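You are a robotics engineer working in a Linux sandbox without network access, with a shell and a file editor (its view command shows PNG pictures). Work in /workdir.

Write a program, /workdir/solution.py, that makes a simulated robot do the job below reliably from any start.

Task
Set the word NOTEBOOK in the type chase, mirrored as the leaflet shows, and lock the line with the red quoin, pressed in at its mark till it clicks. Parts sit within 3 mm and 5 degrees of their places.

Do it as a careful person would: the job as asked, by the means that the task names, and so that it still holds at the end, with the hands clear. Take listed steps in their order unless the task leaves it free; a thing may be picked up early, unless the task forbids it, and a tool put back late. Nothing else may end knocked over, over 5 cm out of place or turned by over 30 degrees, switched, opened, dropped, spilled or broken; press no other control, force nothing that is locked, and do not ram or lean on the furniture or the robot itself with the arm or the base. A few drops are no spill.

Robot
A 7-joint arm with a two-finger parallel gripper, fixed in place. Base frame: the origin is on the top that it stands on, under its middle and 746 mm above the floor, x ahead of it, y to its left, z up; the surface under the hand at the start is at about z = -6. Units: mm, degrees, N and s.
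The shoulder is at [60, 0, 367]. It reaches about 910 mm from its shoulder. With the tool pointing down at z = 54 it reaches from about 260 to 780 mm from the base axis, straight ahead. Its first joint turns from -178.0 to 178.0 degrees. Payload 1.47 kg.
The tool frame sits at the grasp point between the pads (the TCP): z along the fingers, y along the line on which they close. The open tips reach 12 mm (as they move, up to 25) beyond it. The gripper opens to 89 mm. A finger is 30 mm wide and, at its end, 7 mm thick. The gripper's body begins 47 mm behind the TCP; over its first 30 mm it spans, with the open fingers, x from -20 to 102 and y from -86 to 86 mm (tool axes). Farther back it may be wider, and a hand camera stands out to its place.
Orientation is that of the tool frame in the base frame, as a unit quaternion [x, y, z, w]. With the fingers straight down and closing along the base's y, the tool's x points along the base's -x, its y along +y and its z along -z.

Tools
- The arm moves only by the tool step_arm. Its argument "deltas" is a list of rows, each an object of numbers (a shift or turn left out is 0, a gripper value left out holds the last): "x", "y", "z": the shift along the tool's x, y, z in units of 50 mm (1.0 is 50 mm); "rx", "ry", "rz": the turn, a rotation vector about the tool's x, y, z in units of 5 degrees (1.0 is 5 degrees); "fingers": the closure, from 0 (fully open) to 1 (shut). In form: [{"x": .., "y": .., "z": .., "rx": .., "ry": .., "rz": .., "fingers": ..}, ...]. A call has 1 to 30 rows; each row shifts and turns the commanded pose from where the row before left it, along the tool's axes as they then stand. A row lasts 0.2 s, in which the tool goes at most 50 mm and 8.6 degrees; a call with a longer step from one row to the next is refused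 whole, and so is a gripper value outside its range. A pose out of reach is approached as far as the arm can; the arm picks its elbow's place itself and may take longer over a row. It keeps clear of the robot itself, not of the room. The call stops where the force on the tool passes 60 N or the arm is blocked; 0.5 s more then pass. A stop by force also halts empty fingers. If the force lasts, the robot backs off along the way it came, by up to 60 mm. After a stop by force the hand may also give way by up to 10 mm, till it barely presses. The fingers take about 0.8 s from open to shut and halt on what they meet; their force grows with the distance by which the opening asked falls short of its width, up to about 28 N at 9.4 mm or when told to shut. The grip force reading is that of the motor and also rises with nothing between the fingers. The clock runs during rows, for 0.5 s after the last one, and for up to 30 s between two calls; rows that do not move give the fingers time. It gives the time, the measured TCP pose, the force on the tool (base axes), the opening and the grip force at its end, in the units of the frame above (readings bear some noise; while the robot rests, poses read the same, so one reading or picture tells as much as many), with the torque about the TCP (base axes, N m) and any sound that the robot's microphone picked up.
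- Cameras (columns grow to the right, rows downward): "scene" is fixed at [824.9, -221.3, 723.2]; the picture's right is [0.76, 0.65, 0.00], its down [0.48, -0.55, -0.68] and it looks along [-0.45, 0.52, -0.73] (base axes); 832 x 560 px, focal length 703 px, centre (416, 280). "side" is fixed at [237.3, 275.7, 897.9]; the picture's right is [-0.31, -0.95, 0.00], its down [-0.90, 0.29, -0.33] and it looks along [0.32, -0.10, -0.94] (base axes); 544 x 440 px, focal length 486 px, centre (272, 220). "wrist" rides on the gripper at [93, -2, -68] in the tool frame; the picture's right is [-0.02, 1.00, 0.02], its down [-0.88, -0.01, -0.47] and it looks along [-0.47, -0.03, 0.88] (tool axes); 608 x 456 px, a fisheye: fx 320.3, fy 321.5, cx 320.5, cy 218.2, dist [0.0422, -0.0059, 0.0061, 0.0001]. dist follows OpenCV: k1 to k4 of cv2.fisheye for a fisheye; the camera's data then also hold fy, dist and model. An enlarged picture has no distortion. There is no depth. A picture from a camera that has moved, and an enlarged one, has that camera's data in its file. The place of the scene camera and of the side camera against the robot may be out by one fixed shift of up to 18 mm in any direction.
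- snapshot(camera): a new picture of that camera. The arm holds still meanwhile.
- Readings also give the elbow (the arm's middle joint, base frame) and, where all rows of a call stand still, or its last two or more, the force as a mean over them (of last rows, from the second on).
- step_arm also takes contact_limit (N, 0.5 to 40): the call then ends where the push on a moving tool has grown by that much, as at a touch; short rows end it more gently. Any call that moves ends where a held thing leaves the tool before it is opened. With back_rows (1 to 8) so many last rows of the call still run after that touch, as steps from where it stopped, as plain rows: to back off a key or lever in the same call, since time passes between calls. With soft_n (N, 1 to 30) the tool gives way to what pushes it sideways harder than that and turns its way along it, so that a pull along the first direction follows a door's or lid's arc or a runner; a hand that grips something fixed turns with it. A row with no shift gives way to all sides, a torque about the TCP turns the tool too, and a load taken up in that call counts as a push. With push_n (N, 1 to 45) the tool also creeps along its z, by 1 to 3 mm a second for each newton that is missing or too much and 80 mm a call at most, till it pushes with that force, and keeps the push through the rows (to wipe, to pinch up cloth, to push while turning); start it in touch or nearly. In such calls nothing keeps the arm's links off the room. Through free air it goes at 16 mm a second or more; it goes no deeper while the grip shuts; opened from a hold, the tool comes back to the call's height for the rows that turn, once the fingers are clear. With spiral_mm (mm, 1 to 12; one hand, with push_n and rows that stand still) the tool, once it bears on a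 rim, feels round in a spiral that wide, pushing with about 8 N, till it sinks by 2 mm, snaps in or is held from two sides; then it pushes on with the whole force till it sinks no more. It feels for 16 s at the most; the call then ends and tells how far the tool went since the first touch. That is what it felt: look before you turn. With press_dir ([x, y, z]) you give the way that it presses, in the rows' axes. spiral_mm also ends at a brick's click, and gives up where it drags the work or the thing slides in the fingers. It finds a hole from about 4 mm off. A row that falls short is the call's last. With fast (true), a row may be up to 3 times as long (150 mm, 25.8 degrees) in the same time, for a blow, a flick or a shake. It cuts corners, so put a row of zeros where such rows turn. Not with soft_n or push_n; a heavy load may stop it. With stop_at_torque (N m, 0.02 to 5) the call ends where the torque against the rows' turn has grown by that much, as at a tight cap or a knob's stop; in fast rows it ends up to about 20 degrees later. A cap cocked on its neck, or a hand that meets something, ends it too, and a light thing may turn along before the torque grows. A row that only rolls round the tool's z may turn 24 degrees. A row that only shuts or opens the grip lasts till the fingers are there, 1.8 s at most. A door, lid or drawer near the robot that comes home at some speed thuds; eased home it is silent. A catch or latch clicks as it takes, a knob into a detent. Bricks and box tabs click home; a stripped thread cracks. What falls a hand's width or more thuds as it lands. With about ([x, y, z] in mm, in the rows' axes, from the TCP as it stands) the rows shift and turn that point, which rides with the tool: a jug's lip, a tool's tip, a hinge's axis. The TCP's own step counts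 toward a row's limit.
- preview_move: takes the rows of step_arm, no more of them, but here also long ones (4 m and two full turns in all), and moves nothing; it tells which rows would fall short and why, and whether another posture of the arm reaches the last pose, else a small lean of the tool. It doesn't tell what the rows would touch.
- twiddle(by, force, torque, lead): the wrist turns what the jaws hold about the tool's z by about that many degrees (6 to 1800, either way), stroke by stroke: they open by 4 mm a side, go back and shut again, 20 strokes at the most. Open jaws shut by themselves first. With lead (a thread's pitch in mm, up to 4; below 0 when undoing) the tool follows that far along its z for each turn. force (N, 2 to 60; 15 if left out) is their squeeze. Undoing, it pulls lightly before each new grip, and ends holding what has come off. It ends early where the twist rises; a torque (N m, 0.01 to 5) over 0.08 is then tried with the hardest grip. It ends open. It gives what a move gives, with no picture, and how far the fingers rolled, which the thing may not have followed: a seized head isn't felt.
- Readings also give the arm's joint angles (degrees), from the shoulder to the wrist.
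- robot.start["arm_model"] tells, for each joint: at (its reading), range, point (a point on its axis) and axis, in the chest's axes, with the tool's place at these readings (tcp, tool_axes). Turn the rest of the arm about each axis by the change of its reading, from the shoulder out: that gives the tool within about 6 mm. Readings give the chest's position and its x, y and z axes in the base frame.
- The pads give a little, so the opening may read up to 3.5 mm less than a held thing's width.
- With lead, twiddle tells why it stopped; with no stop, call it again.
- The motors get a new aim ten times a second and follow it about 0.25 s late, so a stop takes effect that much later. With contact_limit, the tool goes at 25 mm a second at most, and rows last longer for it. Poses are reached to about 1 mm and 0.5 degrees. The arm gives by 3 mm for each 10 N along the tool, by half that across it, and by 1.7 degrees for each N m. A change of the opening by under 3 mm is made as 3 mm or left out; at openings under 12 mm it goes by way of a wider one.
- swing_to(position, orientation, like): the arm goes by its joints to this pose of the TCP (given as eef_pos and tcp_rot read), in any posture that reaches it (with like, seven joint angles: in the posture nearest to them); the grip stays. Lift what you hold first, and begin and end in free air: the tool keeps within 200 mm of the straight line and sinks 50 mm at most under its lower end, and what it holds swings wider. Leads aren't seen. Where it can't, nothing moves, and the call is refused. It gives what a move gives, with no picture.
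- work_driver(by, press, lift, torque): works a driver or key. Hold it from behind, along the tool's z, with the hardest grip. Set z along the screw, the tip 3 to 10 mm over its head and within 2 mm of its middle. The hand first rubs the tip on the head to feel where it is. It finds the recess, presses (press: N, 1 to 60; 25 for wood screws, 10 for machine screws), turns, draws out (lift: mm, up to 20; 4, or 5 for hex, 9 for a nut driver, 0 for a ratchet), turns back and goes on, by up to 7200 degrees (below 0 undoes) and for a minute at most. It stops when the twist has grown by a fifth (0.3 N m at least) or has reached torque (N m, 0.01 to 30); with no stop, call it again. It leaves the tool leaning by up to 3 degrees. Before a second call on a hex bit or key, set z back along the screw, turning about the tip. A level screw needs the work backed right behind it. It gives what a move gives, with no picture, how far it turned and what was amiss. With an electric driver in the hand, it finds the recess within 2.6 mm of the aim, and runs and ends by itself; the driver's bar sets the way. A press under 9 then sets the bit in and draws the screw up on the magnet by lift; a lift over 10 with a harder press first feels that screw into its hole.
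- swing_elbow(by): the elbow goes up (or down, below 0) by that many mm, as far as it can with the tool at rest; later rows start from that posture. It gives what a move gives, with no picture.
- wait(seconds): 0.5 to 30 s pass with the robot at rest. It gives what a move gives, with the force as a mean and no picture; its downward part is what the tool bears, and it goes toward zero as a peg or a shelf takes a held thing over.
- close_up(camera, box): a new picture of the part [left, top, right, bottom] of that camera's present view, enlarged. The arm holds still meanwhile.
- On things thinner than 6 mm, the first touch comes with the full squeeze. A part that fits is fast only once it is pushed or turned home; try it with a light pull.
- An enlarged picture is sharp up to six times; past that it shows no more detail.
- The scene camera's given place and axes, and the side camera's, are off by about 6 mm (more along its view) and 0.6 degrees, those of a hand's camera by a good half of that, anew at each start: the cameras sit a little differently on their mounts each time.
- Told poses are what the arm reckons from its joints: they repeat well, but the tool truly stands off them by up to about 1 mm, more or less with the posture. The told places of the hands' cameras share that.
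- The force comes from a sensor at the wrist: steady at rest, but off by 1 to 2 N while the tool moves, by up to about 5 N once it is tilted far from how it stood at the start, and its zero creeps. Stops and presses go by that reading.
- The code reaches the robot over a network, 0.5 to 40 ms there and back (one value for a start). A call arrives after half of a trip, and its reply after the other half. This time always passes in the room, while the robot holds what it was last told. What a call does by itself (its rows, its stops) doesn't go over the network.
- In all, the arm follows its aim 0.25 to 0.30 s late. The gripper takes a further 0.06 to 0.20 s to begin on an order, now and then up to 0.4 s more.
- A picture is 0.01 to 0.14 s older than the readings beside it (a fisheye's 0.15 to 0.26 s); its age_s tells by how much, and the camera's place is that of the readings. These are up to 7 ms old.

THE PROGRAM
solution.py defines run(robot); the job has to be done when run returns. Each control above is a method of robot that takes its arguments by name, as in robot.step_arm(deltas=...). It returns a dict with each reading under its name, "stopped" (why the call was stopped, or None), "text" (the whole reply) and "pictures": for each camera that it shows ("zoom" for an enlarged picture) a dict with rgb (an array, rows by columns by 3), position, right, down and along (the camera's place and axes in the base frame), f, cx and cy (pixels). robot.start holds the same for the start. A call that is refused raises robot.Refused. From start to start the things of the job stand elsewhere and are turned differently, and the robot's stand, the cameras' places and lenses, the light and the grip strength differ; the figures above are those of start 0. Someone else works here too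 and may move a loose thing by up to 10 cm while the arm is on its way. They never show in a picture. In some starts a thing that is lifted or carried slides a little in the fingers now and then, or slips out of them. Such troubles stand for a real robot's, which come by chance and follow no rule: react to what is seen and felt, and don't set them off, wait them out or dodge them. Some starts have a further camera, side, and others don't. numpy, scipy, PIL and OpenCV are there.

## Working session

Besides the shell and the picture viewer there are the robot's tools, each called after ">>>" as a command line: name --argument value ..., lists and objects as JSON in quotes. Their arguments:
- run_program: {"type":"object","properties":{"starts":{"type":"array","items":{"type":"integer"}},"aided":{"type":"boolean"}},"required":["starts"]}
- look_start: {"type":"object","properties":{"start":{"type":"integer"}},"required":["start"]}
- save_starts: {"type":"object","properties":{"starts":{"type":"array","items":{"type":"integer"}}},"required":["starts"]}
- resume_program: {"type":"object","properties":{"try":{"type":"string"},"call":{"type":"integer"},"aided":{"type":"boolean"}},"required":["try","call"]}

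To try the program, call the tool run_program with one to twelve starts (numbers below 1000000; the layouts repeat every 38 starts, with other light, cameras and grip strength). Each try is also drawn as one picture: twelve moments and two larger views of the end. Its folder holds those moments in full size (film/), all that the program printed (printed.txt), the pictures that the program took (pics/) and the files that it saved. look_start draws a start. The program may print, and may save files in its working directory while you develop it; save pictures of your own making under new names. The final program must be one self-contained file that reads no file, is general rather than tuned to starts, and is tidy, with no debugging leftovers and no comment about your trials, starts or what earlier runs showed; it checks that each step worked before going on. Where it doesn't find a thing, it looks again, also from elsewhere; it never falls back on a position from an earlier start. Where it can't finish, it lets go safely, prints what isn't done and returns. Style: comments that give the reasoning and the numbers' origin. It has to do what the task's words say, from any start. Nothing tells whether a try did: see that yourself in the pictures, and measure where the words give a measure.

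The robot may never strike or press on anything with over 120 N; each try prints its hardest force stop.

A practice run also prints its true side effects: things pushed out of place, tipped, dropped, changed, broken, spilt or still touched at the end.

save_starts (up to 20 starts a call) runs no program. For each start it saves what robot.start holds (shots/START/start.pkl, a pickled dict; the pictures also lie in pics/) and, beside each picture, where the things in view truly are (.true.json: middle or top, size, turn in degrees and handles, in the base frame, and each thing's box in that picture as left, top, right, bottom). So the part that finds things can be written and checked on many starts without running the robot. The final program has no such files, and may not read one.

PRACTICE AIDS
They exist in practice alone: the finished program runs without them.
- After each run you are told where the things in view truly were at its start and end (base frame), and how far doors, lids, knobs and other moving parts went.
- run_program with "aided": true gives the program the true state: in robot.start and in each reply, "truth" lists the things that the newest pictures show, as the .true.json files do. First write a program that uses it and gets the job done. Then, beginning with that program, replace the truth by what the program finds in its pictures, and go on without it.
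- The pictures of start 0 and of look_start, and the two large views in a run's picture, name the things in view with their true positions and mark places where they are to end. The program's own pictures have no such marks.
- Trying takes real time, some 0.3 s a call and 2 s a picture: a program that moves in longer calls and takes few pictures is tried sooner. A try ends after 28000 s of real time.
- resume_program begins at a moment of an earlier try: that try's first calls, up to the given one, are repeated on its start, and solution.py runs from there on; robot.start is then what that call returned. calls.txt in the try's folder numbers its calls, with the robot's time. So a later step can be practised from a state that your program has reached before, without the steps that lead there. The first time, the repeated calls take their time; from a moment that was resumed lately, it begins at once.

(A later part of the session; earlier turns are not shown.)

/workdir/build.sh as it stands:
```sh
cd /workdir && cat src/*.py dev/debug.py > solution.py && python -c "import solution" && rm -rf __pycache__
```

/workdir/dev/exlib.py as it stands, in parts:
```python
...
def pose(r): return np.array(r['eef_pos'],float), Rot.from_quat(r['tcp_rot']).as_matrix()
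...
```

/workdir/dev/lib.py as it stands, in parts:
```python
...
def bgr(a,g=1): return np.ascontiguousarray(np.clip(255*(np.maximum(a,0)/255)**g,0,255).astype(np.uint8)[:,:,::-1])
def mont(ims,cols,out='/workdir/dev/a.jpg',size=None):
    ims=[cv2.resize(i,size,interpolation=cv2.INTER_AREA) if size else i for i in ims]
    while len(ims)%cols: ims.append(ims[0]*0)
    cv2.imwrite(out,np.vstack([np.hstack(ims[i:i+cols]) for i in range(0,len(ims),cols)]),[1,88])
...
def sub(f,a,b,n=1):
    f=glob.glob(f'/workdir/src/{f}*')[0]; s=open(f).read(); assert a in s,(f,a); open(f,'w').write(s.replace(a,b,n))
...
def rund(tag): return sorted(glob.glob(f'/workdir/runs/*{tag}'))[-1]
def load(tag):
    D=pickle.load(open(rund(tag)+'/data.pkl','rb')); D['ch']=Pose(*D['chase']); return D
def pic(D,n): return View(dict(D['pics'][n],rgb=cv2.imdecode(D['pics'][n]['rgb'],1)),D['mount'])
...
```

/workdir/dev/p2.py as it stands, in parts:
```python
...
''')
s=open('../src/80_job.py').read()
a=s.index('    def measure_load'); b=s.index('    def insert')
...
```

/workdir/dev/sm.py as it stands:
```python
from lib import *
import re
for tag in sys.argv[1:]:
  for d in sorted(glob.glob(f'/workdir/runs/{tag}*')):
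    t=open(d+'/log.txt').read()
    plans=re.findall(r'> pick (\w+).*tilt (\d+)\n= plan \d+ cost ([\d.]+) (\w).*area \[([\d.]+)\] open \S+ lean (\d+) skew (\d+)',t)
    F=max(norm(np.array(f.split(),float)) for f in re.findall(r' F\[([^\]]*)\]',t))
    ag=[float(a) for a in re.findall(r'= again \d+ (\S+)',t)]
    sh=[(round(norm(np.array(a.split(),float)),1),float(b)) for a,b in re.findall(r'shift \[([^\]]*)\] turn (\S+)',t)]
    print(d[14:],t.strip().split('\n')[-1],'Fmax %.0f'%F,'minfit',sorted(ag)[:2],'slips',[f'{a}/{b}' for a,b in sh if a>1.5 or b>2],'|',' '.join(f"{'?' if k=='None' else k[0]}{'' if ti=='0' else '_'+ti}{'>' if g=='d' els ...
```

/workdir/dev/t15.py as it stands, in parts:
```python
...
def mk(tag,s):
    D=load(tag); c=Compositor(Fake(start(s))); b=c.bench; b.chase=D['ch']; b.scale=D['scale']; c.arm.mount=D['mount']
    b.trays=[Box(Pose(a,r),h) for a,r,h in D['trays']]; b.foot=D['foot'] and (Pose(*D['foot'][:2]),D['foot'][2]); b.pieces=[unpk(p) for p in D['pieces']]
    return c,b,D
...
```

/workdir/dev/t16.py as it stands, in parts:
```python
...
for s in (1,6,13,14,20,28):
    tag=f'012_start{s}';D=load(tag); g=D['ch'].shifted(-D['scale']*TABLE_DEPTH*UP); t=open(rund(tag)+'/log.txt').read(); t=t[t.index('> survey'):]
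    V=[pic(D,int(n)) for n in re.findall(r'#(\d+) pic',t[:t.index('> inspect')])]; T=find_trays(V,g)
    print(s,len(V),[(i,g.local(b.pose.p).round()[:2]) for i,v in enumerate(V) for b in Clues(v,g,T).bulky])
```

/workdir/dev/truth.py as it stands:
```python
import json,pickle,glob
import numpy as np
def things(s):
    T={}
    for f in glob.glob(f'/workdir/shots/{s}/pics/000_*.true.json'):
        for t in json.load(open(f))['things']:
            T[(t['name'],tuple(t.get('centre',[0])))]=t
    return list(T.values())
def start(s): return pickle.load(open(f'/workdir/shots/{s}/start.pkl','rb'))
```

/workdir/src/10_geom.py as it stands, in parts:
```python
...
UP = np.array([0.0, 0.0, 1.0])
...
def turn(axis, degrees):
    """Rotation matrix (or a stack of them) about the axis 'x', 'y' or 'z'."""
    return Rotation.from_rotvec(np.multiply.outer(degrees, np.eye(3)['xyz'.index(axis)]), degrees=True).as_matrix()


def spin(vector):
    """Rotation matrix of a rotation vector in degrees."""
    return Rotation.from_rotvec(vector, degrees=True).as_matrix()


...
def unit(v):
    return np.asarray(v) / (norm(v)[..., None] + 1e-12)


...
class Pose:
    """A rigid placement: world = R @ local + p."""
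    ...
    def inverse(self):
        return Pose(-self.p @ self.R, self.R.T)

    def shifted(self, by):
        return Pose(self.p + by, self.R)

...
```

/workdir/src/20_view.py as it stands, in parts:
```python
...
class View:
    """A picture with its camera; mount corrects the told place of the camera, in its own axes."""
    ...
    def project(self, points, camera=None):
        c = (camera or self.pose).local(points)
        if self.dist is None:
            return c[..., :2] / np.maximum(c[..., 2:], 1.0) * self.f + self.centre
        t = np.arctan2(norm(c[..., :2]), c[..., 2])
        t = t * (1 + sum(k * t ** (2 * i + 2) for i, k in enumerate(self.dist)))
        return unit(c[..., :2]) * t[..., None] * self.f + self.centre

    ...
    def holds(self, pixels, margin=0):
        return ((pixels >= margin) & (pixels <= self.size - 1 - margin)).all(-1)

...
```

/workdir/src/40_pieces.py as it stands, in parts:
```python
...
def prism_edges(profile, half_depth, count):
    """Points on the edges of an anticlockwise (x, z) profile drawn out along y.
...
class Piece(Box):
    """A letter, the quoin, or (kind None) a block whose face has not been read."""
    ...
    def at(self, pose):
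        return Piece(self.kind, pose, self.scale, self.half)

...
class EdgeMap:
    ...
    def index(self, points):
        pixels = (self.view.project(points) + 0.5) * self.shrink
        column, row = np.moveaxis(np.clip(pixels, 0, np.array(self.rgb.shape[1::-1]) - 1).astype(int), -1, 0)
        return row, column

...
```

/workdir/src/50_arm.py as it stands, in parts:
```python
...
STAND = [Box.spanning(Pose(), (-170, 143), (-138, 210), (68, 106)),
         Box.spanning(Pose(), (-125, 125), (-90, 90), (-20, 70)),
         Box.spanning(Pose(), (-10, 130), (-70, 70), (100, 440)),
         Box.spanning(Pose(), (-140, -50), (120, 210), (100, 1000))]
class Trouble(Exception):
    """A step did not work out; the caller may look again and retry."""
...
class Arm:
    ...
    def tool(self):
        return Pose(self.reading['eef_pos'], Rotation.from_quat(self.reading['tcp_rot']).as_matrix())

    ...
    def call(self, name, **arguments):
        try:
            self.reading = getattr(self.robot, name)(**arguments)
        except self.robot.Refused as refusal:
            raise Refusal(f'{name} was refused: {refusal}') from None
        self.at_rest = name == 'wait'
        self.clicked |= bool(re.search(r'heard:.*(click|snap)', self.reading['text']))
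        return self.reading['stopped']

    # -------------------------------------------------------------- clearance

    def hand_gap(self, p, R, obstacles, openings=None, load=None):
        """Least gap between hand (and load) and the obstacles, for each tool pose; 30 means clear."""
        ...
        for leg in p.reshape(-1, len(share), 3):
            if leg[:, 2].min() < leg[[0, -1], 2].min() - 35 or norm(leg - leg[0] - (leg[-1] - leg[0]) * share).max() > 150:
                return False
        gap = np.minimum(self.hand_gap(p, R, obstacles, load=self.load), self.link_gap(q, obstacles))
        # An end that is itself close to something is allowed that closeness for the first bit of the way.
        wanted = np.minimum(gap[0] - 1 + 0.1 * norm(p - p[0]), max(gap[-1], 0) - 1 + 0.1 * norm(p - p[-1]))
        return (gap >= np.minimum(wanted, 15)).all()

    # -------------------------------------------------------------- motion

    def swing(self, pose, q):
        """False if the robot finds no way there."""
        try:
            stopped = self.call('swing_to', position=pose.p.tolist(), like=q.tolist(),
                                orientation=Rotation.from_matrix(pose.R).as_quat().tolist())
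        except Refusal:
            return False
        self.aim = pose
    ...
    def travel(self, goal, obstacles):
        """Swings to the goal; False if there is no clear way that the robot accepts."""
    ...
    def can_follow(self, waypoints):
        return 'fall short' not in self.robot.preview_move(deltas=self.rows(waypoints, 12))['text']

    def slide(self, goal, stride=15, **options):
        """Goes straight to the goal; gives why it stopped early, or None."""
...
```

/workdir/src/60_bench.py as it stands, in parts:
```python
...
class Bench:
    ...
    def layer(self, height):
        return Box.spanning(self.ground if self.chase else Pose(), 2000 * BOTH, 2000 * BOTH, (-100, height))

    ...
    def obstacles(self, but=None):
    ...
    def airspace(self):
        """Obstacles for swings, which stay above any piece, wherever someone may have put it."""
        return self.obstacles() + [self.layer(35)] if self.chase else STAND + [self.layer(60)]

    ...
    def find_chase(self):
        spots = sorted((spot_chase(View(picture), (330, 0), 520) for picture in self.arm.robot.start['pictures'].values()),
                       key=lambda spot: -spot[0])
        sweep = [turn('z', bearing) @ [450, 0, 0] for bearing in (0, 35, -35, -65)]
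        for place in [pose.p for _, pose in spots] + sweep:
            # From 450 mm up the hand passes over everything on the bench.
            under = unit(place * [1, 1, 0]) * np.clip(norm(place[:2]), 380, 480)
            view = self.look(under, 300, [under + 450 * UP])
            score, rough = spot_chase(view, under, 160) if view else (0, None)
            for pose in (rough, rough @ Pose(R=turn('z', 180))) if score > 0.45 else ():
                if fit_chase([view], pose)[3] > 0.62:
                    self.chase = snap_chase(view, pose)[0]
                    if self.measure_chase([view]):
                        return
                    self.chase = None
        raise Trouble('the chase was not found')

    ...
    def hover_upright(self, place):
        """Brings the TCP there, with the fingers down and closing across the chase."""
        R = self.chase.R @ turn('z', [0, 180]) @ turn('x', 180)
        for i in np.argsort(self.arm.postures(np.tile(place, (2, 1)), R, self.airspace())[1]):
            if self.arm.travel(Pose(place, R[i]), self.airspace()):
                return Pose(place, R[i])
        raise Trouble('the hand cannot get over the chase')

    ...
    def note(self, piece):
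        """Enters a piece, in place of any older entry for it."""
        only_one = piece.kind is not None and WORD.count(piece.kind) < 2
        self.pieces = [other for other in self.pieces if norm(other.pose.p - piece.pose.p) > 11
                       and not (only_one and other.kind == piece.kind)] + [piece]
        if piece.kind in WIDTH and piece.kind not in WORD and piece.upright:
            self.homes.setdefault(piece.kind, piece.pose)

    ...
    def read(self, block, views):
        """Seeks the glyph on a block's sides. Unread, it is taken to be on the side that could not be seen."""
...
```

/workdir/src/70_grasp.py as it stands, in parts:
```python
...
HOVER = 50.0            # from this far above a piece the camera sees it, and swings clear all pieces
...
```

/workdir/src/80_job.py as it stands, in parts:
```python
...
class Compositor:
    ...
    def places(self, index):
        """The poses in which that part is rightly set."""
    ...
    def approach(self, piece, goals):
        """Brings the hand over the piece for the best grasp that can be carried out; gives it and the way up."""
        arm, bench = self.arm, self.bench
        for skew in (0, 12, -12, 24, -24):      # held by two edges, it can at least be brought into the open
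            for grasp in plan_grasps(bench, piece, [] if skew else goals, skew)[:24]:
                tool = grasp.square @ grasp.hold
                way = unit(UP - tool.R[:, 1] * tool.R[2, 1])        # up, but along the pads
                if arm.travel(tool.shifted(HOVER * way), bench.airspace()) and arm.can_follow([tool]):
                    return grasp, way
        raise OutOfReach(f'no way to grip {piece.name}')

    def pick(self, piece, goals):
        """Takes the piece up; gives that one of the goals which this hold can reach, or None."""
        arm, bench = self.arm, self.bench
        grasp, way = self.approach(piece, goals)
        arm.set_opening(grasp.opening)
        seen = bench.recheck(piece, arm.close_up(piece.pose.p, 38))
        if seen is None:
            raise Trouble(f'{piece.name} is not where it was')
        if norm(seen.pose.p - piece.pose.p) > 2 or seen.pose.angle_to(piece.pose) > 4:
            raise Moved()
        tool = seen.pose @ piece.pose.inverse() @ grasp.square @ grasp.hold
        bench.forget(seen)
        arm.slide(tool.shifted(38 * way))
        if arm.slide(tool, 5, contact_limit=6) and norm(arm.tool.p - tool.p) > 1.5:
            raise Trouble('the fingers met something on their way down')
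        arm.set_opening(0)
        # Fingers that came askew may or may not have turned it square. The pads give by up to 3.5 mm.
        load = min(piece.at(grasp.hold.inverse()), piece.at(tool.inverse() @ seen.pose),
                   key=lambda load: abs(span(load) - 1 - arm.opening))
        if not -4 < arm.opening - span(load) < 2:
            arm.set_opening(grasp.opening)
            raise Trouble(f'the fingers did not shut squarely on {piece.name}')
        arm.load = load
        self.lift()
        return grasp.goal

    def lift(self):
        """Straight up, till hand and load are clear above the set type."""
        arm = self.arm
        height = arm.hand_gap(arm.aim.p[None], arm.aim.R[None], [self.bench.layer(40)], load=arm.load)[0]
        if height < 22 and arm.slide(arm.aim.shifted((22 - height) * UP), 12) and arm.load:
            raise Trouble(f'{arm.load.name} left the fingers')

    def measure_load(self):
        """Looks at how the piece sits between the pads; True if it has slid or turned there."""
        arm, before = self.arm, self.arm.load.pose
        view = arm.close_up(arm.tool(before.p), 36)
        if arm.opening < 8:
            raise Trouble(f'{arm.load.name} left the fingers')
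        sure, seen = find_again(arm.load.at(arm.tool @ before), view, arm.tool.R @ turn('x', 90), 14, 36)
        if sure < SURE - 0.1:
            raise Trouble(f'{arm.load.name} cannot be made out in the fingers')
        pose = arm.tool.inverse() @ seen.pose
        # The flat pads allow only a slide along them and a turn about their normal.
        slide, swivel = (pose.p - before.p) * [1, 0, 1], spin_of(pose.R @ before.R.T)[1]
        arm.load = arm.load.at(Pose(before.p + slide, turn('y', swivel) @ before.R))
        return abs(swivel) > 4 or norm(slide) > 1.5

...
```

```bash
cd /workdir/dev && python3 sm.py 015; for s in 1 28; do grep -B11 -m1 "shut squarely" ../runs/015_start$s/log.txt | grep -v "wait\|pic$" | cut -c1-150; done; grep -B32 -m1 "B is not where it should" ../runs/015_start14/log.txt | grep -v "wait\|pic$\|swing" | cut -c1-170
```

```text
015_start1 real 627 cpu 62 Fmax 12 minfit [0.88, 0.89] slips ['1.9/0.1'] | N> O_29. O> T. T. T> E> E> B> O> O> K_90.30 K_90.35 K> q_90>30 q> [('10}', 'snap')] REF 2
015_start14 real 721 cpu 74 Fmax 40 minfit [0.13, 0.82] slips ['6.8/5.0', '2.3/2.1', '0.7/2.5'] | N_90.45 N> O> T_90. T> E> B_90. B_90. B> O> O.30 O> K> q_90>50 q_90>30 q> [('38}', 'snap')] REF 11
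015_start15 real 488 cpu 48 Fmax 9 minfit [0.85, 0.87] slips ['1.8/0.2', '1.6/0.1'] | N> O> T> E> B_90. B_90. B> O> O> K> q_90>45 [('6}', 'snap')] REF 0
015_start26 real 801 cpu 81 Fmax 21 minfit [0.85, 0.86] slips ['0.8/2.2', '3.2/2.1', '2.3/2.2', '2.3/6.9', '1.0/3.6', '1.8/1.8'] | N_90. N> O> O> T_90. T_90.40 T> E> B> O_90. O_1> O_90.35 O> O>40 K_90.40 K> q_90>55 q_90. q> [('20}', 'snap')] REF 1
015_start28 real 565 cpu 59 Fmax 40 minfit [0.84, 0.87] slips ['2.1/0.1'] | N_55. N> O_90.30 O> T> E> B. B> O> O> O> K> q_90. q_90>55 [('38}', 'snap')] REF 1
015_start35 real 836 cpu 119 Fmax 4 minfit [0.86, 0.86] slips ['3.2/0.8'] | N> O> T> T_90. T> T_90.60 T> E.35 K. E.35 E. E.40 E.35 E. E. E.40 E. E. E. E. [] REF 2
> pick T at [352.2 137.5 -22.1] yaw -70.4 tilt 0
= plan 14 cost 2.04 table piece in tool [ 0.   0.  23.9] area [226.] open 26.4 lean 15 skew 0 cpu 1.9
  #201 swing t274 [346.1 135.5  50.3] F[ 0.5 -0.  -0.4] o26.2 g0.0    [11. 70.  2. 53. -2. 42.  0.]
  #203 step_ t274 [346.1 135.4  51.3] F[ 0.7 -0.2 -0.1] o26.2 g0.0    
= again 205 0.99 T at [351.8 137.4 -22.1] yaw -69.8 tilt 0 d [-0.4 -0.1  0. ] TRUE t err [0.2 0.1 0.4] tilt 0
  #206 step_ t276 [346.5 135.   39.7] F[ 0.6 -0.  -0.2] o26.2 g0.0    
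  #207 step_ t278 [346.5 135.5   1.8] F[ 0.5 -0.  -0.1] o26.2 g0.2 {'contact_limit': 6}   
  #208 step_ t280 [346.4 135.5   1.6] F[ 0.6 -0.1 -0.2] o0.0 g22.6    
  #209 step_ t281 [346.4 135.5   1.5] F[ 0.5 -0.   0. ] o25.9 g0.1    
! TROUBLE in pick Trouble('the fingers did not shut squarely on T')
> pick O at [ 119.6 -189.5  -22.2] yaw 89.3 tilt 0
= plan 125 cost 0.7 direct piece in tool [ 8.   0.  27.6] area [112.5] open 32.6 lean 0 skew 0 cpu 1.8
  #314 swing t383 [ 119.9 -181.9   55.4] F[ 0.6 -0.4 -0.2] o25.9 g0.1    [ 12.  26.  -1. 128.   1.  26. 100.]
  #316 step_ t384 [ 119.3 -181.5   55.3] F[ 0.6 -0.3 -0.1] o31.8 g0.1    
= again 318 0.99 O at [ 119.5 -188.7  -22.6] yaw 89.2 tilt 0 d [-0.2  0.8 -0.4] TRUE o err [-1.1 -0.2  0.2] tilt 0
  #319 step_ t385 [ 119.5 -180.3   43.6] F[0.4 0.1 0. ] o31.8 g0.0    
  #320 step_ t388 [ 119.8 -180.7    5.2] F[ 0.5 -0.3  0.3] o31.8 g0.0 {'contact_limit': 6}   
  #321 step_ t389 [ 119.8 -180.7    5.2] F[ 0.4 -0.3 -0.1] o0.0 g21.6    
  #322 step_ t390 [ 119.8 -180.7    5.1] F[ 0.2 -0.3  0.1] o32.9 g0.0    
! TROUBLE in pick Trouble('the fingers did not shut squarely on O')
= again 300 0.92 B at [  12.1 -151.4   42.1] yaw 113.4 tilt 30 d [-0.3  0.6  0.1] TRUE b err [ 0.4 -0.4  0.2] tilt 27
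= load [-1.6  0.  28.8] shift [-0.6  0.   0.4] turn 2.5
  #301 step_ t378 [  19.9 -170.1   41.6] F[-0.5 -0.5  0.2] o0.0 g21.1  stopped in row 2: the held thing left the tool; the commanded pose is now the measured one  
  #302 step_ t380 [  19.8 -170.     4.7] F[-0.1  0.   0.2] o0.0 g21.1 {'contact_limit': 6}   
  #303 step_ t382 [  20.  -170.4   -2. ] F[ 0.2 -0.   0.2] o0.0 g21.8 {'contact_limit': 3}   
  #304 step_ t383 [  20.1 -170.4   -2. ] F[0.  0.  0.2] o30.8 g0.2    
  #305 step_ t385 [  19.6 -169.7   48.4] F[ 0.1 -0.2  0.3] o30.8 g0.0    
= again 307 0.13 B at [  17.7 -143.9  -20.6] yaw 116.0 tilt 0 d [5.9 7.2 0.1] TRUE b err [43.  46.7  3.6] tilt 90
> inspect [  11.8 -151.1  -20.7] False
= fit 0 2 0.0 None 
= fit 0 3 0.0 None 
= fit 0 4 0.0 None 
< inspect None
! TROUBLE in put_down Trouble('B is not where it should be')
```

```bash
cd /workdir/dev && grep -A12 -m1 "> pick E" ../runs/015_start35/log.txt | cut -c1-150; cat > t19.py <<'E'
from t15 import *
c,b,D=mk('015_start35',35); t=open(rund('015_start35')+'/log.txt').read()
i=t.index('< inspect E'); ns=[int(n) for n in re.findall(r'#(\d+) pic',t[:i])[-2:]]
u=t[t.index('> survey'):]; ns+=[int(n) for n in re.findall(r'#(\d+) pic',u[:u.index('> inspect')])][-1:]
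ims=[]
def boxes(v):
    im=bgr(v.rgb,0.6)
    for B in STAND:
        P=Piece(None,B.pose,1,B.half); pts=B.pose(prism_edges([(-B.half[0],-B.half[2]),(B.half[0],-B.half[2]),(B.half[0],B.half[2]),(-B.half[0],B.half[2])],B.half[1],40)[0])
        for x in v.project(pts):
            if v.holds(x): cv2.circle(im,tuple(x.astype(int)),1,(0,0,255),-1)
    return im
for n in ns: ims.append(cv2.resize(boxes(pic(D,n)),(330,330)))
for k,p in start(35)['pictures'].items():
    if k!='wrist':
        v=View(p); x=v.project([145,179,17]).astype(int); im=cv2.copyMakeBorder(boxes(v),150,150,150,150,0); ims.append(cv2.resize(im[x[1]+10:x[1]+260,x[0]:x[0]+250],(330,330)))
mont(ims,len(ims))
E
python3 t19.py
```

```text
> pick E at [-256.2   24.1  -10.3] yaw -1.3 tilt 0
= plan 15 cost 3.13 table piece in tool [ 9.   0.  25.4] area [101.7] open 24.6 lean 35 skew 0 cpu 1.0
= plan 7 cost 3.38 table piece in tool [ 9.  -0.  27.7] area [61.] open 34.8 lean 45 skew 12 cpu 0.9
= plan 3 cost 3.68 table piece in tool [-12.    0.   25.4] area [78.] open 32.7 lean 55 skew 24 cpu 0.8
! TROUBLE in pick OutOfReach('no way to grip E')
> pick K at [-211.6   36.5  -10.1] yaw -3.2 tilt 0
= plan 28 cost 2.27 table piece in tool [ 6.   0.  25.4] area [139.1] open 30.6 lean 10 skew 0 cpu 1.3
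  #347 swing t424 [-212.6   37.    66.1] F[ 0.6 -0.2  0. ] o24.8 g0.0    [ 50.  -4.   6. 170.  24.  21.  31.]
  #349 step_ t426 [-213.4   36.1   65.9] F[ 0.5 -0.2 -0.4] o30.7 g0.1    
  #350 wait t427 [-213.3   36.3   66. ] F[ 0.8  0.1 -0.2] o30.7 g0.1    
  #351 pic
= again 351 0.97 K at [-211.4   36.7  -10.1] yaw -3.1 tilt 0 d [ 0.2  0.2 -0.1] TRUE k err [0.3 0.4 0.4] tilt 0
  #352 step_ t428 [-212.9   36.8   54.4] F[0.5 0.2 0.1] o30.7 g0.0    
```

View /workdir/dev/a.jpg

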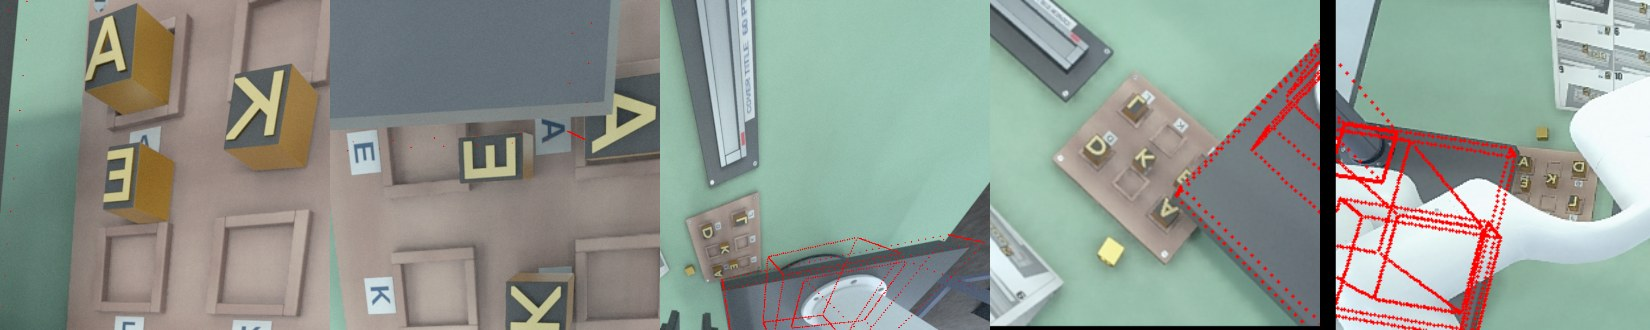

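```bash
cd /workdir/dev && grep -v "^  #" ../runs/015_start26/log.txt | grep -A48 -m1 "> pick quoin" | grep -v "again" | cut -c1-420; grep -h "REFUSED\|left the tool" ../runs/015_start26/log.txt | grep "#" | cut -c1-120
```

```text
> pick quoin at [ 51.5  93.4 -25.3] yaw -47.8 tilt 90
= plan 74 cost 1.69 direct piece in tool [-3.   0.  32.9] area [102.2] open 32.3 lean 55 skew 0 cpu 2.8
> insert [-69.8   0.    7.2]
! TROUBLE in insert Trouble('a swing ended early: the held thing left the tool; the commanded pose is now the measured one')
> let_go
> proofread
> survey 3
< survey (['L', 'D', 'A', 'P', 'N', 'O', 'T', 'E', 'B', 'O', 'O', 'K'], [(array([375.4, 300.9, -33.6]), array([ 45.,  45., 260.])), (array([-215.2,   30. ,  -30.8]), array([80.2, 70.5,  7.8])), (array([214.5,  30. , -30.8]), array([81. , 70.5,  7.8]))], (array([-53.3, 193.5, -33.6]), np.float64(204.0)))
> let_go
> proofread
> survey 4
> inspect [ 35.8  56.2 -20.6] True
= fit 2 2 0.73 quoin at [ 35.9  44.7 -15.3] yaw -104.2 tilt 89 TRUE quoin err [ 0.5 -0.2  0.6] tilt 90
< inspect quoin at [ 36.   44.6 -15.1] yaw -140.5 tilt 90
< survey (['L', 'D', 'A', 'P', 'N', 'O', 'T', 'E', 'B', 'O', 'O', 'K', 'quoin'], [(array([378.9, 301.5, -33.6]), array([ 45.,  45., 260.])), (array([-215.2,   30. ,  -30.8]), array([80.2, 70.5,  7.8])), (array([214.5,  30. , -30.8]), array([81. , 70.5,  7.8]))], (array([-53.3, 193.5, -33.6]), np.float64(204.0)))
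> pick quoin at [ 36.   44.6 -15.1] yaw -140.5 tilt 90
= plan 34 cost 3.43 table piece in tool [ 6.   0.  26.9] area [104.2] open 32.3 lean 20 skew 0 cpu 2.2
> put_down
= load [ 5.3  0.  28.6] shift [-0.7  0.   1.7] turn 1.8
= load [ 5.4  0.  28.8] shift [0.1 0.  0.2] turn 0.0
> pick quoin at [ 118.1 -194.3  -15.1] yaw -94.1 tilt 0
= plan 163 cost 0.45 direct piece in tool [11.   0.  22.4] area [229.] open 32.3 lean 0 skew 0 cpu 4.4
> insert [-69.8   0.    7.2]
= load [11.5  0.  22.6] shift [0.5 0.  0.2] turn 0.1
> press_quoin quoin at [-69.4   0.4  10.7] yaw -0.5 tilt 0
  #193 step_ t253 [143.5  32.7  66.9] F[ 0.1  0.2 -0.1] o0.0 g21.3  stopped in row 5: the held thing left the tool; the 
  #398 swing t497 [-25.3 -61.3  69.2] F[-0.4  3.9 -0.9] o0.0 g22.5  the held thing left the tool; the commanded pose is 
  #569 swing_to REFUSED it found no way there; nothing moved (array([  29.,   10.,    0.,  152., -135.,   20.,  -23.]), 
  #570 swing t706 [ 9.  80.4 70.1] F[0.6 0.3 0. ] o0.0 g22.0  the held thing left the tool; the commanded pose is now th
```

```bash
cd /workdir/dev && python3 - <<'E'
from lib import *
sub('50','''        return self.reading['stopped']

''','''        stopped = self.reading['stopped']
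        if self.load and 'left the tool' in (stopped or ''):
            name, self.load, self.aim = self.load.name, None, self.tool
            raise Trouble(f'{name} slipped out of the fingers')
        return stopped

''')
sub('50','''    # -------------------------------------------------------------- motion
''','''    def way_up(self, tool, upward, rise, obstacles, opening, load=None):
        """A clear straight move from tool that gains rise mm, or None. It slants where the stand's deck overhangs."""
        share = np.linspace(0, 1, 25)[:, None]
        R = np.tile(tool.R, (len(share), 1, 1))
        for slant in (0, 20, -20, 35, -35, 48, -48, 58, -58):
            way = spin(slant * tool.R[:, 1]) @ upward
            way *= rise / max(way[2], 0.3)
            gap = self.hand_gap(tool.p + share * way, R, obstacles, (opening, opening), load)
            if gap.min() > min(gap[0], 1) - 0.3 and gap[-1] > min(gap[0] + rise / 4, 8):
                return way
        return None

    # -------------------------------------------------------------- motion
''')
sub('80','''                way = unit(UP - tool.R[:, 1] * tool.R[2, 1])        # up, but along the pads
                if arm.travel(tool.shifted(HOVER * way), bench.airspace()) and arm.can_follow([tool]):
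''','''                along_pads = unit(UP - tool.R[:, 1] * tool.R[2, 1])
                way = arm.way_up(tool, along_pads, HOVER, bench.obstacles(but=piece), grasp.opening)
                if way is not None and arm.travel(tool.shifted(way), bench.airspace()) and arm.can_follow([tool]):
''')
sub('80','tool.shifted(38 * way)','tool.shifted(0.75 * way)')
s=open('../src/80_job.py').read()
a=s.index('    def lift(self)'); b=s.index('    def measure_load')
s=s[:a]+'''    def lift(self):
        """Raises hand and load till they are clear above the set type."""
        arm, bench = self.arm, self.bench
        rise = 22 - arm.hand_gap(arm.aim.p[None], arm.aim.R[None], [bench.layer(40)], load=arm.load)[0]
        if rise > 7:
            free = arm.aim.shifted(6 * UP)      # out of a tray's pocket
            way = arm.way_up(free, UP, rise - 6, STAND, arm.opening, arm.load)
            if way is None or way[:2].any():
                arm.slide(free, 3)
            if way is not None and arm.slide(free.shifted(way), 12):
                raise Trouble('the hand did not get clear')

'''+s[b:]
s=s.replace("raise Trouble(f'{arm.load.name} left the fingers')","raise Trouble(f'{arm.load.name} slipped out of the fingers')")
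open('../src/80_job.py','w').write(s)
E
cat > t20.py <<'E'
from t15 import *
def fake(c):
    arm=c.arm; st=arm.reading
    def sw(pose,qq):
        print('   swing',pose.p.round(),qq.round()); arm.aim=pose
        arm.reading=dict(st,eef_pos=pose.p,tcp_rot=Rotation.from_matrix(pose.R).as_quat(),opening=25); arm.reading['joint angles']=qq; return True
    arm.swing=sw; arm.can_follow=lambda w:True; arm.reading=dict(st,opening=25)
if __name__=='__main__':
    c,b,D=mk('015_start35',35); fake(c); b.hover_upright(b.chase([0,0,70]))
    p=Piece('E',b.chase@Pose([-256.2,24.1,-10.3],turn('z',-1.3)),b.scale); b.note(p); b.note(Piece('K',b.chase@Pose([-211.6,36.5,-10.1],turn('z',-3.2)),b.scale))
    g,w=c.approach(p,c.places(3)); t=g.square@g.hold; print(g.cost,g.goal,w,t.R,c.arm.way_up(t.shifted(6*UP),UP,45,STAND,14,p.at(g.hold.inverse())))
E
python3 t20.py
```

```text
   swing [403. 171.  97.] [ 26.  13.   0. 147.   0.  20.  23.]
   swing [188. 181.  92.] [ 39.  10.   0. 155.  27.  48.  12.]
3.1199817852996867 None [34.99  1.33 50.  ] [[ 0.82  0.04 -0.57]
 [ 0.03 -1.   -0.02]
 [-0.57  0.   -0.82]] [31.49  1.2  45.  ]
```

```bash
cd /workdir && sh build.sh
```

```text
(no output)
```

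>>> run_program --starts '[35,122,136,126,151,124,125,145,116,148]' --aided true

```text
start 35: the program ran to its end; ended at 525 s after 424 calls; force stops 0; side effects: none; picture: runs/016_start35/film.png
truly, at the start (base frame, mm): letter n type middle [550.0, 209.0, 17.0], turned 63.0 degrees; letter o type middle [591.0, 219.0, 17.0], turned 11.0 degrees; letter t type middle [731.0, 111.0, 7.0], turned 156.0 degrees; letter e type middle [145.0, 179.0, 17.0], turned 2.0 degrees; letter b type middle [149.0, 285.0, 4.0], turned 159.0 degrees; letter o type middle [657.0, 212.0, 17.0], turned 22.0 degrees; letter o type middle [506.0, 45.0, 7.0], turned 176.0 degrees; letter k type middle [189.0, 194.0, 17.0], turned 0.0 degrees; locking quoin middle [440.0, 301.0, 4.0], turned 144.0 degrees; letter p type middle [619.0, 182.0, 18.0], turned -14.0 degrees; letter l type middle [236.0, 159.0, 19.0], turned 3.0 degrees; letter d type middle [232.0, 223.0, 19.0], turned 3.0 degrees
truly, at the end (base frame, mm): letter n type middle [466.0, 174.0, 27.0], turned 3.0 degrees; letter o type middle [390.0, 170.0, 27.0], turned 3.0 degrees; letter t type middle [433.0, 173.0, 27.0], turned 3.0 degrees; letter e type middle [420.0, 172.0, 27.0], turned 3.0 degrees; letter b type middle [406.0, 171.0, 27.0], turned 3.0 degrees; letter o type middle [373.0, 169.0, 27.0], turned 3.0 degrees; letter o type middle [449.0, 174.0, 27.0], turned -177.0 degrees; letter k type middle [356.0, 168.0, 27.0], turned 3.0 degrees; locking quoin middle [339.0, 167.0, 33.0], turned 3.0 degrees; letter d type middle [232.0, 223.0, 19.0], turned 3.0 degrees; letter l type middle [236.0, 159.0, 19.0], turned 3.0 degrees; leaflet middle [363.0, 440.0, 125.0],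 turned 2.0 degrees; letter p type middle [619.0, 182.0, 18.0], turned -14.0 degrees; letter a type middle [136.0, 217.0, 18.0], turned 3.0 degrees
NOTEBOOK is set and the quoin has clicked home.

start 122: the program ran to its end; ended at 0 s after 0 calls; force stops 0; side effects: none; picture: runs/016_start122/film.png
truly, at the start (base frame, mm): letter n type middle [453.0, 250.0, 11.0], turned 100.0 degrees; letter o type middle [666.0, 195.0, 21.0], turned -2.0 degrees; letter t type middle [712.0, 129.0, 21.0], turned -2.0 degrees; letter e type middle [186.0, 144.0, 21.0], turned -2.0 degrees; letter b type middle [232.0, 177.0, 21.0], turned 132.0 degrees; letter o type middle [728.0, 358.0, 11.0], turned -61.0 degrees; letter o type middle [601.0, 95.0, 21.0], turned -163.0 degrees; letter k type middle [216.0, 88.0, 10.0], turned -28.0 degrees; locking quoin middle [516.0, 291.0, 8.0], turned 73.0 degrees; letter p type middle [664.0, 131.0, 21.0], turned -2.0 degrees; letter l type middle [282.0, 141.0, 20.0], turned -2.0 degrees; letter d type middle [284.0, 205.0, 20.0], turned -2.0 degrees; leaflet middle [467.0, 426.0, 126.0], turned -1.0 degrees; letter a type middle [188.0, 208.0, 21.0], turned -2.0 degrees
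truly, at the end (base frame, mm): letter n type middle [453.0, 250.0, 11.0], turned 100.0 degrees; letter o type middle [666.0, 195.0, 21.0], turned -2.0 degrees; letter t type middle [712.0, 129.0, 21.0], turned -2.0 degrees; letter e type middle [186.0, 144.0, 21.0], turned -2.0 degrees; letter b type middle [232.0, 177.0, 21.0], turned 132.0 degrees; letter o type middle [728.0, 358.0, 11.0], turned -61.0 degrees; letter o type middle [601.0, 95.0, 21.0], turned -163.0 degrees; letter k type middle [216.0, 88.0, 10.0], turned -28.0 degrees; locking quoin middle [516.0, 291.0, 8.0], turned 73.0 degrees; letter p type middle [664.0, 131.0, 21.0], turned -2.0 degrees; letter l type middle [282.0, 141.0, 20.0], turned -2.0 degrees; letter d type middle [284.0, 205.0, 20.0], turned -2.0 degrees; leaflet middle [467.0, 426.0, 126.0], turned -1.0 degrees; letter a type middle [188.0, 208.0, 21.0], turned -2.0 degrees
Gave up: the chase was not found. Not done: N, O, T, E, B, O, O, K, quoin, pressing the quoin home.

start 136: the program ran to its end; ended at 523 s after 416 calls; force stops 0; side effects: none; picture: runs/016_start136/film.png
truly, at the start (base frame, mm): letter n type middle [530.0, 351.0, 4.0], turned -97.0 degrees; letter o type middle [627.0, 254.0, 14.0], turned -7.0 degrees; letter t type middle [747.0, 295.0, 4.0], turned 21.0 degrees; letter e type middle [145.0, 249.0, 14.0], turned -7.0 degrees; letter b type middle [188.0, 397.0, 4.0], turned 155.0 degrees; letter o type middle [699.0, 354.0, 4.0], turned 7.0 degrees; letter o type middle [578.0, 169.0, 14.0], turned -108.0 degrees; letter k type middle [181.0, 92.0, 4.0], turned -97.0 degrees; locking quoin middle [429.0, 291.0, 0.0], turned 139.0 degrees; letter p type middle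 [619.0, 191.0, 14.0], turned -7.0 degrees; letter l type middle [237.0, 237.0, 15.0], turned -18.0 degrees
truly, at the end (base frame, mm): letter n type middle [471.0, 211.0, 25.0], turned -7.0 degrees; letter o type middle [393.0, 220.0, 25.0], turned -7.0 degrees; letter t type middle [438.0, 215.0, 25.0], turned -7.0 degrees; letter e type middle [424.0, 216.0, 25.0], turned -7.0 degrees; letter b type middle [410.0, 218.0, 25.0], turned -7.0 degrees; letter o type middle [376.0, 223.0, 25.0], turned 173.0 degrees; letter o type middle [454.0, 213.0, 25.0], turned 173.0 degrees; letter k type middle [358.0, 225.0, 25.0], turned -7.0 degrees; locking quoin middle [342.0, 227.0, 31.0], turned 173.0 degrees; letter l type middle [237.0, 237.0, 15.0], turned -18.0 degrees; letter d type middle [248.0, 301.0, 14.0], turned -7.0 degrees; letter a type middle [153.0, 312.0, 14.0], turned -7.0 degrees; leaflet middle [431.0, 504.0, 133.0], turned -8.0 degrees; letter p type middle [619.0, 191.0, 14.0], turned -7.0 degrees
NOTEBOOK is set and the quoin has clicked home.

start 126: the program ran to its end; ended at 0 s after 0 calls; force stops 0; side effects: none; picture: runs/016_start126/film.png
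truly, at the start (base frame, mm): letter n type middle [575.0, 274.0, 17.0], turned 77.0 degrees; letter o type middle [630.0, 242.0, 17.0], turned -4.0 degrees; letter t type middle [678.0, 207.0, 17.0], turned -9.0 degrees; letter e type middle [148.0, 213.0, 17.0], turned -4.0 degrees; letter b type middle [201.0, 274.0, 17.0], turned -4.0 degrees; letter o type middle [746.0, 184.0, 7.0], turned 59.0 degrees; letter o type middle [458.0, 26.0, 7.0], turned -166.0 degrees; letter k type middle [196.0, 146.0, 7.0], turned 72.0 degrees; locking quoin middle [459.0, 336.0, 3.0], turned 110.0 degrees; letter p type middle [625.0, 179.0, 16.0], turned -4.0 degrees; letter l type middle [248.0, 206.0, 17.0], turned -10.0 degrees
truly, at the end (base frame, mm): letter n type middle [575.0, 274.0, 17.0], turned 77.0 degrees; letter o type middle [630.0, 242.0, 17.0], turned -4.0 degrees; letter t type middle [678.0, 207.0, 17.0], turned -9.0 degrees; letter e type middle [148.0, 213.0, 17.0], turned -4.0 degrees; letter b type middle [201.0, 274.0, 17.0], turned -4.0 degrees; letter o type middle [746.0, 184.0, 7.0], turned 59.0 degrees; letter o type middle [458.0, 26.0, 7.0], turned -166.0 degrees; letter k type middle [196.0, 146.0, 7.0], turned 72.0 degrees; locking quoin middle [459.0, 336.0, 3.0], turned 110.0 degrees; letter p type middle [625.0, 179.0, 16.0], turned -4.0 degrees; letter l type middle [248.0, 206.0, 17.0], turned -10.0 degrees
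Gave up: the chase was not found. Not done: N, O, T, E, B, O, O, K, quoin, pressing the quoin home.

start 151: the program ran to its end; ended at 1156 s after 802 calls; force stops 0; side effects: none; picture: runs/016_start151/film.png
truly, at the start (base frame, mm): letter n type middle [472.0, -29.0, 6.0], turned -83.0 degrees; letter o type middle [656.0, -99.0, 6.0], turned -15.0 degrees; letter t type middle [663.0, -291.0, 2.0], turned -138.0 degrees; letter e type middle [194.0, 81.0, 16.0], turned -39.0 degrees; letter b type middle [324.0, 178.0, 6.0], turned -42.0 degrees; letter o type middle [692.0, -230.0, 4.0], turned 89.0 degrees; letter o type middle [501.0, -137.0, 17.0], turned 80.0 degrees; letter k type middle [248.0, 78.0, 16.0], turned -24.0 degrees; locking quoin middle [414.0, 17.0, 2.0], turned -60.0 degrees; leaflet middle [579.0, 135.0, 128.0], turned -39.0 degrees; letter d type middle [309.0, 69.0, 15.0], turned -39.0 degrees; letter a type middle [235.0, 130.0, 16.0], turned -39.0 degrees; letter l type middle [268.0, 20.0, 15.0], turned -39.0 degrees
truly, at the end (base frame, mm): letter n type middle [453.0, -130.0, 29.0], turned -39.0 degrees; letter o type middle [439.0, -117.0, 29.0], turned -39.0 degrees; letter t type middle [425.0, -107.0, 29.0], turned -39.0 degrees; letter e type middle [413.0, -97.0, 29.0], turned -39.0 degrees; letter b type middle [401.0, -87.0, 29.0], turned -39.0 degrees; letter o type middle [387.0, -76.0, 29.0], turned -39.0 degrees; letter o type middle [372.0, -64.0, 29.0], turned 141.0 degrees; letter k type middle [358.0, -51.0, 29.0], turned -39.0 degrees; locking quoin middle [265.0, -63.0, 2.0], turned -89.0 degrees; letter l type middle [268.0, 20.0, 15.0], turned -39.0 degrees; letter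 d type middle [309.0, 69.0, 15.0], turned -39.0 degrees; letter a type middle [235.0, 130.0, 16.0], turned -39.0 degrees; leaflet middle [579.0, 135.0, 128.0], turned -39.0 degrees; letter p type middle [563.0, -223.0, 16.0], turned -39.0 degrees
Looking again: O slipped out of the fingers.
Looking again: a block slipped out of the fingers.
Looking again: T slipped out of the fingers.
Looking again: quoin slipped out of the fingers.
Looking again: quoin slipped out of the fingers.
Looking again: no place to put K down.
Looking again: no place to put K down.
Looking again: no place to put K down.
Looking again: no place to put K down.
Looking again: no place to put K down.
Looking again: no place to put K down.
Looking again: no place to put K down.
Gave up: no place to put K down. Not done: N, O, T, E, B, O, O, K, quoin, pressing the quoin home.

start 124: the program ran to its end; ended at 5624 s after 4151 calls; force stops 0; side effects: none; picture: runs/016_start124/film.png
truly, at the start (base frame, mm): letter n type middle [631.0, 410.0, 12.0], turned 101.0 degrees; letter o type middle [679.0, 288.0, 22.0], turned 31.0 degrees; letter t type middle [721.0, 130.0, 8.0], turned 101.0 degrees; letter e type middle [217.0, 142.0, 12.0], turned -133.0 degrees; letter b type middle [246.0, 281.0, 22.0], turned -3.0 degrees; letter o type middle [778.0, 194.0, 10.0], turned 126.0 degrees; letter o type middle [623.0, 196.0, 22.0], turned -3.0 degrees; letter k type middle [242.0, 218.0, 22.0], turned -3.0 degrees; locking quoin middle [445.0, 295.0, 8.0], turned 145.0 degrees; leaflet middle [399.0, 438.0, 126.0], turned -7.0 degrees; letter d type middle [293.0, 279.0, 21.0], turned -3.0 degrees; letter l type middle [290.0, 215.0, 22.0], turned -3.0 degrees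; letter a type middle [198.0, 284.0, 21.0], turned -3.0 degrees
truly, at the end (base frame, mm): letter n type middle [631.0, 410.0, 12.0], turned 101.0 degrees; letter o type middle [679.0, 288.0, 22.0], turned 31.0 degrees; letter t type middle [721.0, 130.0, 8.0], turned 101.0 degrees; letter e type middle [217.0, 142.0, 12.0], turned -133.0 degrees; letter b type middle [246.0, 281.0, 22.0], turned -3.0 degrees; letter o type middle [778.0, 194.0, 10.0], turned 126.0 degrees; letter o type middle [623.0, 196.0, 22.0], turned -3.0 degrees; letter k type middle [242.0, 218.0, 22.0], turned -3.0 degrees; locking quoin middle [445.0, 295.0, 8.0], turned 145.0 degrees
Looking again: no way to grip N.
Looking again: no way to grip N.
Looking again: no way to grip N.
Looking again: no way to grip N.
Looking again: no way to grip N.
Looking again: no way to grip N.
Looking again: no way to grip N.
Looking again: no way to grip N.
Looking again: no way to grip N.
Looking again: no way to grip N.
Looking again: no way to grip N.
Looking again: no way to grip N.
Gave up: no way to grip N. Not done: N, O, T, E, B, O, O, K, quoin, pressing the quoin home.

start 125: the program ran to its end; ended at 649 s after 569 calls; force stops 0; side effects: none; picture: runs/016_start125/film.png
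truly, at the start (base frame, mm): letter n type middle [649.0, 322.0, 4.0], turned -48.0 degrees; letter o type middle [698.0, 302.0, 4.0], turned 69.0 degrees; letter t type middle [723.0, 219.0, 14.0], turned -95.0 degrees; letter e type middle [245.0, 231.0, 14.0], turned 3.0 degrees; letter b type middle [267.0, 328.0, 3.0], turned -13.0 degrees; letter o type middle [765.0, 377.0, 4.0], turned 128.0 degrees; letter o type middle [624.0, 218.0, 14.0], turned 130.0 degrees; letter k type middle [251.0, 84.0, 4.0], turned -92.0 degrees; locking quoin middle [428.0, 286.0, 1.0], turned 18.0 degrees
truly, at the end (base frame, mm): letter n type middle [542.0, 194.0, 26.0], turned -3.0 degrees; letter o type middle [460.0, 197.0, 26.0], turned 178.0 degrees; letter t type middle [507.0, 195.0, 26.0], turned -3.0 degrees; letter e type middle [492.0, 196.0, 26.0], turned -2.0 degrees; letter b type middle [477.0, 197.0, 26.0], turned -2.0 degrees; letter o type middle [441.0, 198.0, 26.0], turned 178.0 degrees; letter o type middle [524.0, 195.0, 26.0], turned 177.0 degrees; letter k type middle [422.0, 199.0, 26.0], turned -3.0 degrees; locking quoin middle [454.0, 32.0, 1.0], turned -150.0 degrees; letter l type middle [306.0, 203.0, 14.0], turned -3.0 degrees; letter d type middle [310.0, 265.0, 14.0], turned -4.0 degrees; letter p type middle [686.0, 185.0, 14.0], turned -10.0 degrees; letter a type middle [213.0, 271.0, 14.0], turned -3.0 degrees
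Looking again: a block did not get down to the table.
Looking again: a block did not get down to the table.
Looking again: a block did not get down to the table.
Looking again: a block did not get down to the table.
Looking again: a block did not get down to the table.
Looking again: a block did not get down to the table.
Looking again: a block did not get down to the table.
Looking again: a block did not get down to the table.
Looking again: a block did not get down to the table.
Looking again: a block did not get down to the table.
Looking again: a block did not get down to the table.
Looking again: a block did not get down to the table.
Gave up: a block did not get down to the table. Not done: quoin, pressing the quoin home.

start 145: the program ran to its end; ended at 547 s after 427 calls; force stops 0; side effects: none; picture: runs/016_start145/film.png
truly, at the start (base frame, mm): letter n type middle [548.0, 255.0, 6.0], turned -37.0 degrees; letter o type middle [720.0, 187.0, 16.0], turned -3.0 degrees; letter t type middle [716.0, -26.0, 6.0], turned -51.0 degrees; letter e type middle [239.0, 150.0, 16.0], turned -3.0 degrees; letter b type middle [335.0, 302.0, 6.0], turned -84.0 degrees; letter o type middle [777.0, 252.0, 5.0], turned 166.0 degrees; letter o type middle [690.0, 51.0, 6.0], turned 87.0 degrees; letter k type middle [273.0, 174.0, 16.0], turned 15.0 degrees; locking quoin middle [438.0, 227.0, 3.0], turned -165.0 degrees; letter l type middle [335.0, 144.0, 17.0], turned -3.0 degrees
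truly, at the end (base frame, mm): letter n type middle [568.0, 133.0, 27.0], turned -3.0 degrees; letter o type middle [489.0, 138.0, 27.0], turned -3.0 degrees; letter t type middle [534.0, 135.0, 27.0], turned -3.0 degrees; letter e type middle [520.0, 136.0, 27.0], turned -3.0 degrees; letter b type middle [505.0, 137.0, 27.0], turned -3.0 degrees; letter o type middle [471.0, 139.0, 27.0], turned 177.0 degrees; letter o type middle [551.0, 134.0, 27.0], turned 177.0 degrees; letter k type middle [453.0, 140.0, 27.0], turned -3.0 degrees; locking quoin middle [435.0, 141.0, 34.0], turned 177.0 degrees; letter l type middle [335.0, 144.0, 17.0], turned -3.0 degrees; letter d type middle [339.0, 208.0, 17.0], turned -3.0 degrees; letter a type middle [243.0, 214.0, 17.0], turned -3.0 degrees; letter p type middle [716.0, 123.0, 17.0], turned -3.0 degrees; leaflet middle [612.0, 402.0, 126.0], turned 2.0 degrees
NOTEBOOK is set and the quoin has clicked home.

start 116: the program ran to its end; ended at 717 s after 579 calls; force stops 0; side effects: none; picture: runs/016_start116/film.png
truly, at the start (base frame, mm): letter n type middle [473.0, -180.0, 5.0], turned -71.0 degrees; letter o type middle [587.0, -302.0, 15.0], turned 106.0 degrees; letter t type middle [444.0, -526.0, 5.0], turned -96.0 degrees; letter e type middle [222.0, -62.0, 15.0], turned -39.0 degrees; letter b type middle [338.0, 8.0, 5.0], turned 2.0 degrees; letter o type middle [657.0, -364.0, 15.0], turned 142.0 degrees; letter o type middle [455.0, -348.0, 7.0], turned 137.0 degrees; letter k type middle [262.0, -72.0, 15.0], turned -52.0 degrees; locking quoin middle [413.0, -133.0, 1.0], turned -33.0 degrees; letter l type middle [264.0, -124.0, 15.0], turned -43.0 degrees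; letter d type middle [308.0, -78.0, 15.0], turned -43.0 degrees; letter a type middle [238.0, -12.0, 14.0], turned -43.0 degrees; letter p type middle [542.0, -385.0, 16.0], turned -43.0 degrees; leaflet middle [615.0, -60.0, 127.0], turned -43.0 degrees
truly, at the end (base frame, mm): letter n type middle [438.0, -285.0, 28.0], turned -43.0 degrees; letter o type middle [377.0, -228.0, 28.0], turned 137.0 degrees; letter t type middle [412.0, -261.0, 28.0], turned -43.0 degrees; letter e type middle [401.0, -250.0, 28.0], turned -43.0 degrees; letter b type middle [390.0, -240.0, 28.0], turned -43.0 degrees; letter o type middle [363.0, -215.0, 28.0], turned 137.0 degrees; letter o type middle [425.0, -272.0, 28.0], turned 137.0 degrees; letter k type middle [350.0, -202.0, 28.0], turned -43.0 degrees; locking quoin middle [336.0, -189.0, 34.0], turned -44.0 degrees; letter l type middle [264.0, -124.0, 15.0], turned -43.0 degrees; letter d type middle [308.0, -78.0, 15.0], turned -43.0 degrees; letter a type middle [238.0, -12.0, 14.0], turned -43.0 degrees; letter p type middle [542.0, -385.0, 16.0], turned -43.0 degrees; leaflet middle [615.0, -60.0, 127.0], turned -43.0 degrees
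Looking again: T slipped out of the fingers.
Looking again: quoin slipped out of the fingers.
NOTEBOOK is set and the quoin has clicked home.

start 148: the program ran to its end; ended at 1085 s after 908 calls; force stops 0; side effects: none; picture: runs/016_start148/film.png
truly, at the start (base frame, mm): letter n type middle [598.0, 446.0, 2.0], turned 113.0 degrees; letter o type middle [609.0, 424.0, 0.0], turned 123.0 degrees; letter t type middle [251.0, 319.0, 12.0], turned 97.0 degrees; letter e type middle [207.0, 280.0, 12.0], turned 3.0 degrees; letter b type middle [347.0, 450.0, 2.0], turned -140.0 degrees; letter o type middle [707.0, 397.0, 12.0], turned 134.0 degrees; letter o type middle [594.0, 294.0, 8.0], turned -122.0 degrees; letter k type middle [733.0, 269.0, 12.0], turned 151.0 degrees; locking quoin middle [557.0, 378.0, -1.0], turned -115.0 degrees; letter a type middle [204.0, 344.0, 12.0], turned 3.0 degrees; letter d type middle [300.0, 348.0, 12.0], turned 3.0 degrees; letter l type middle [305.0, 284.0, 11.0], turned -1.0 degrees; leaflet middle [422.0, 582.0, 113.0], turned 0.0 degrees
truly, at the end (base frame, mm): letter n type middle [538.0, 297.0, 25.0], turned -177.0 degrees; letter o type middle [437.0, 292.0, 25.0], turned 3.0 degrees; letter t type middle [503.0, 295.0, 25.0], turned 3.0 degrees; letter e type middle [488.0, 295.0, 25.0], turned 3.0 degrees; letter b type middle [473.0, 294.0, 25.0], turned 3.0 degrees; letter o type middle [456.0, 293.0, 25.0], turned -177.0 degrees; letter o type middle [520.0, 296.0, 25.0], turned -177.0 degrees; letter k type middle [418.0, 292.0, 25.0], turned 3.0 degrees; locking quoin middle [400.0, 291.0, 31.0], turned 2.0 degrees; letter l type middle [305.0, 284.0, 11.0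], turned -1.0 degrees; letter d type middle [300.0, 348.0, 12.0], turned 3.0 degrees; letter a type middle [204.0, 344.0, 12.0], turned 3.0 degrees; leaflet middle [422.0, 582.0, 113.0], turned 0.0 degrees; letter p type middle [686.0, 301.0, 12.0], turned 5.0 degrees
Looking again: O slipped out of the fingers.
Looking again: a block is not where it should be.
Looking again: a block slipped out of the fingers.
Looking again: O slipped out of the fingers.
Looking again: O was not found.
Looking again: O was not found.
Looking again: quoin slipped out of the fingers.
Looking again: quoin was not found.
NOTEBOOK is set and the quoin has clicked home.
```

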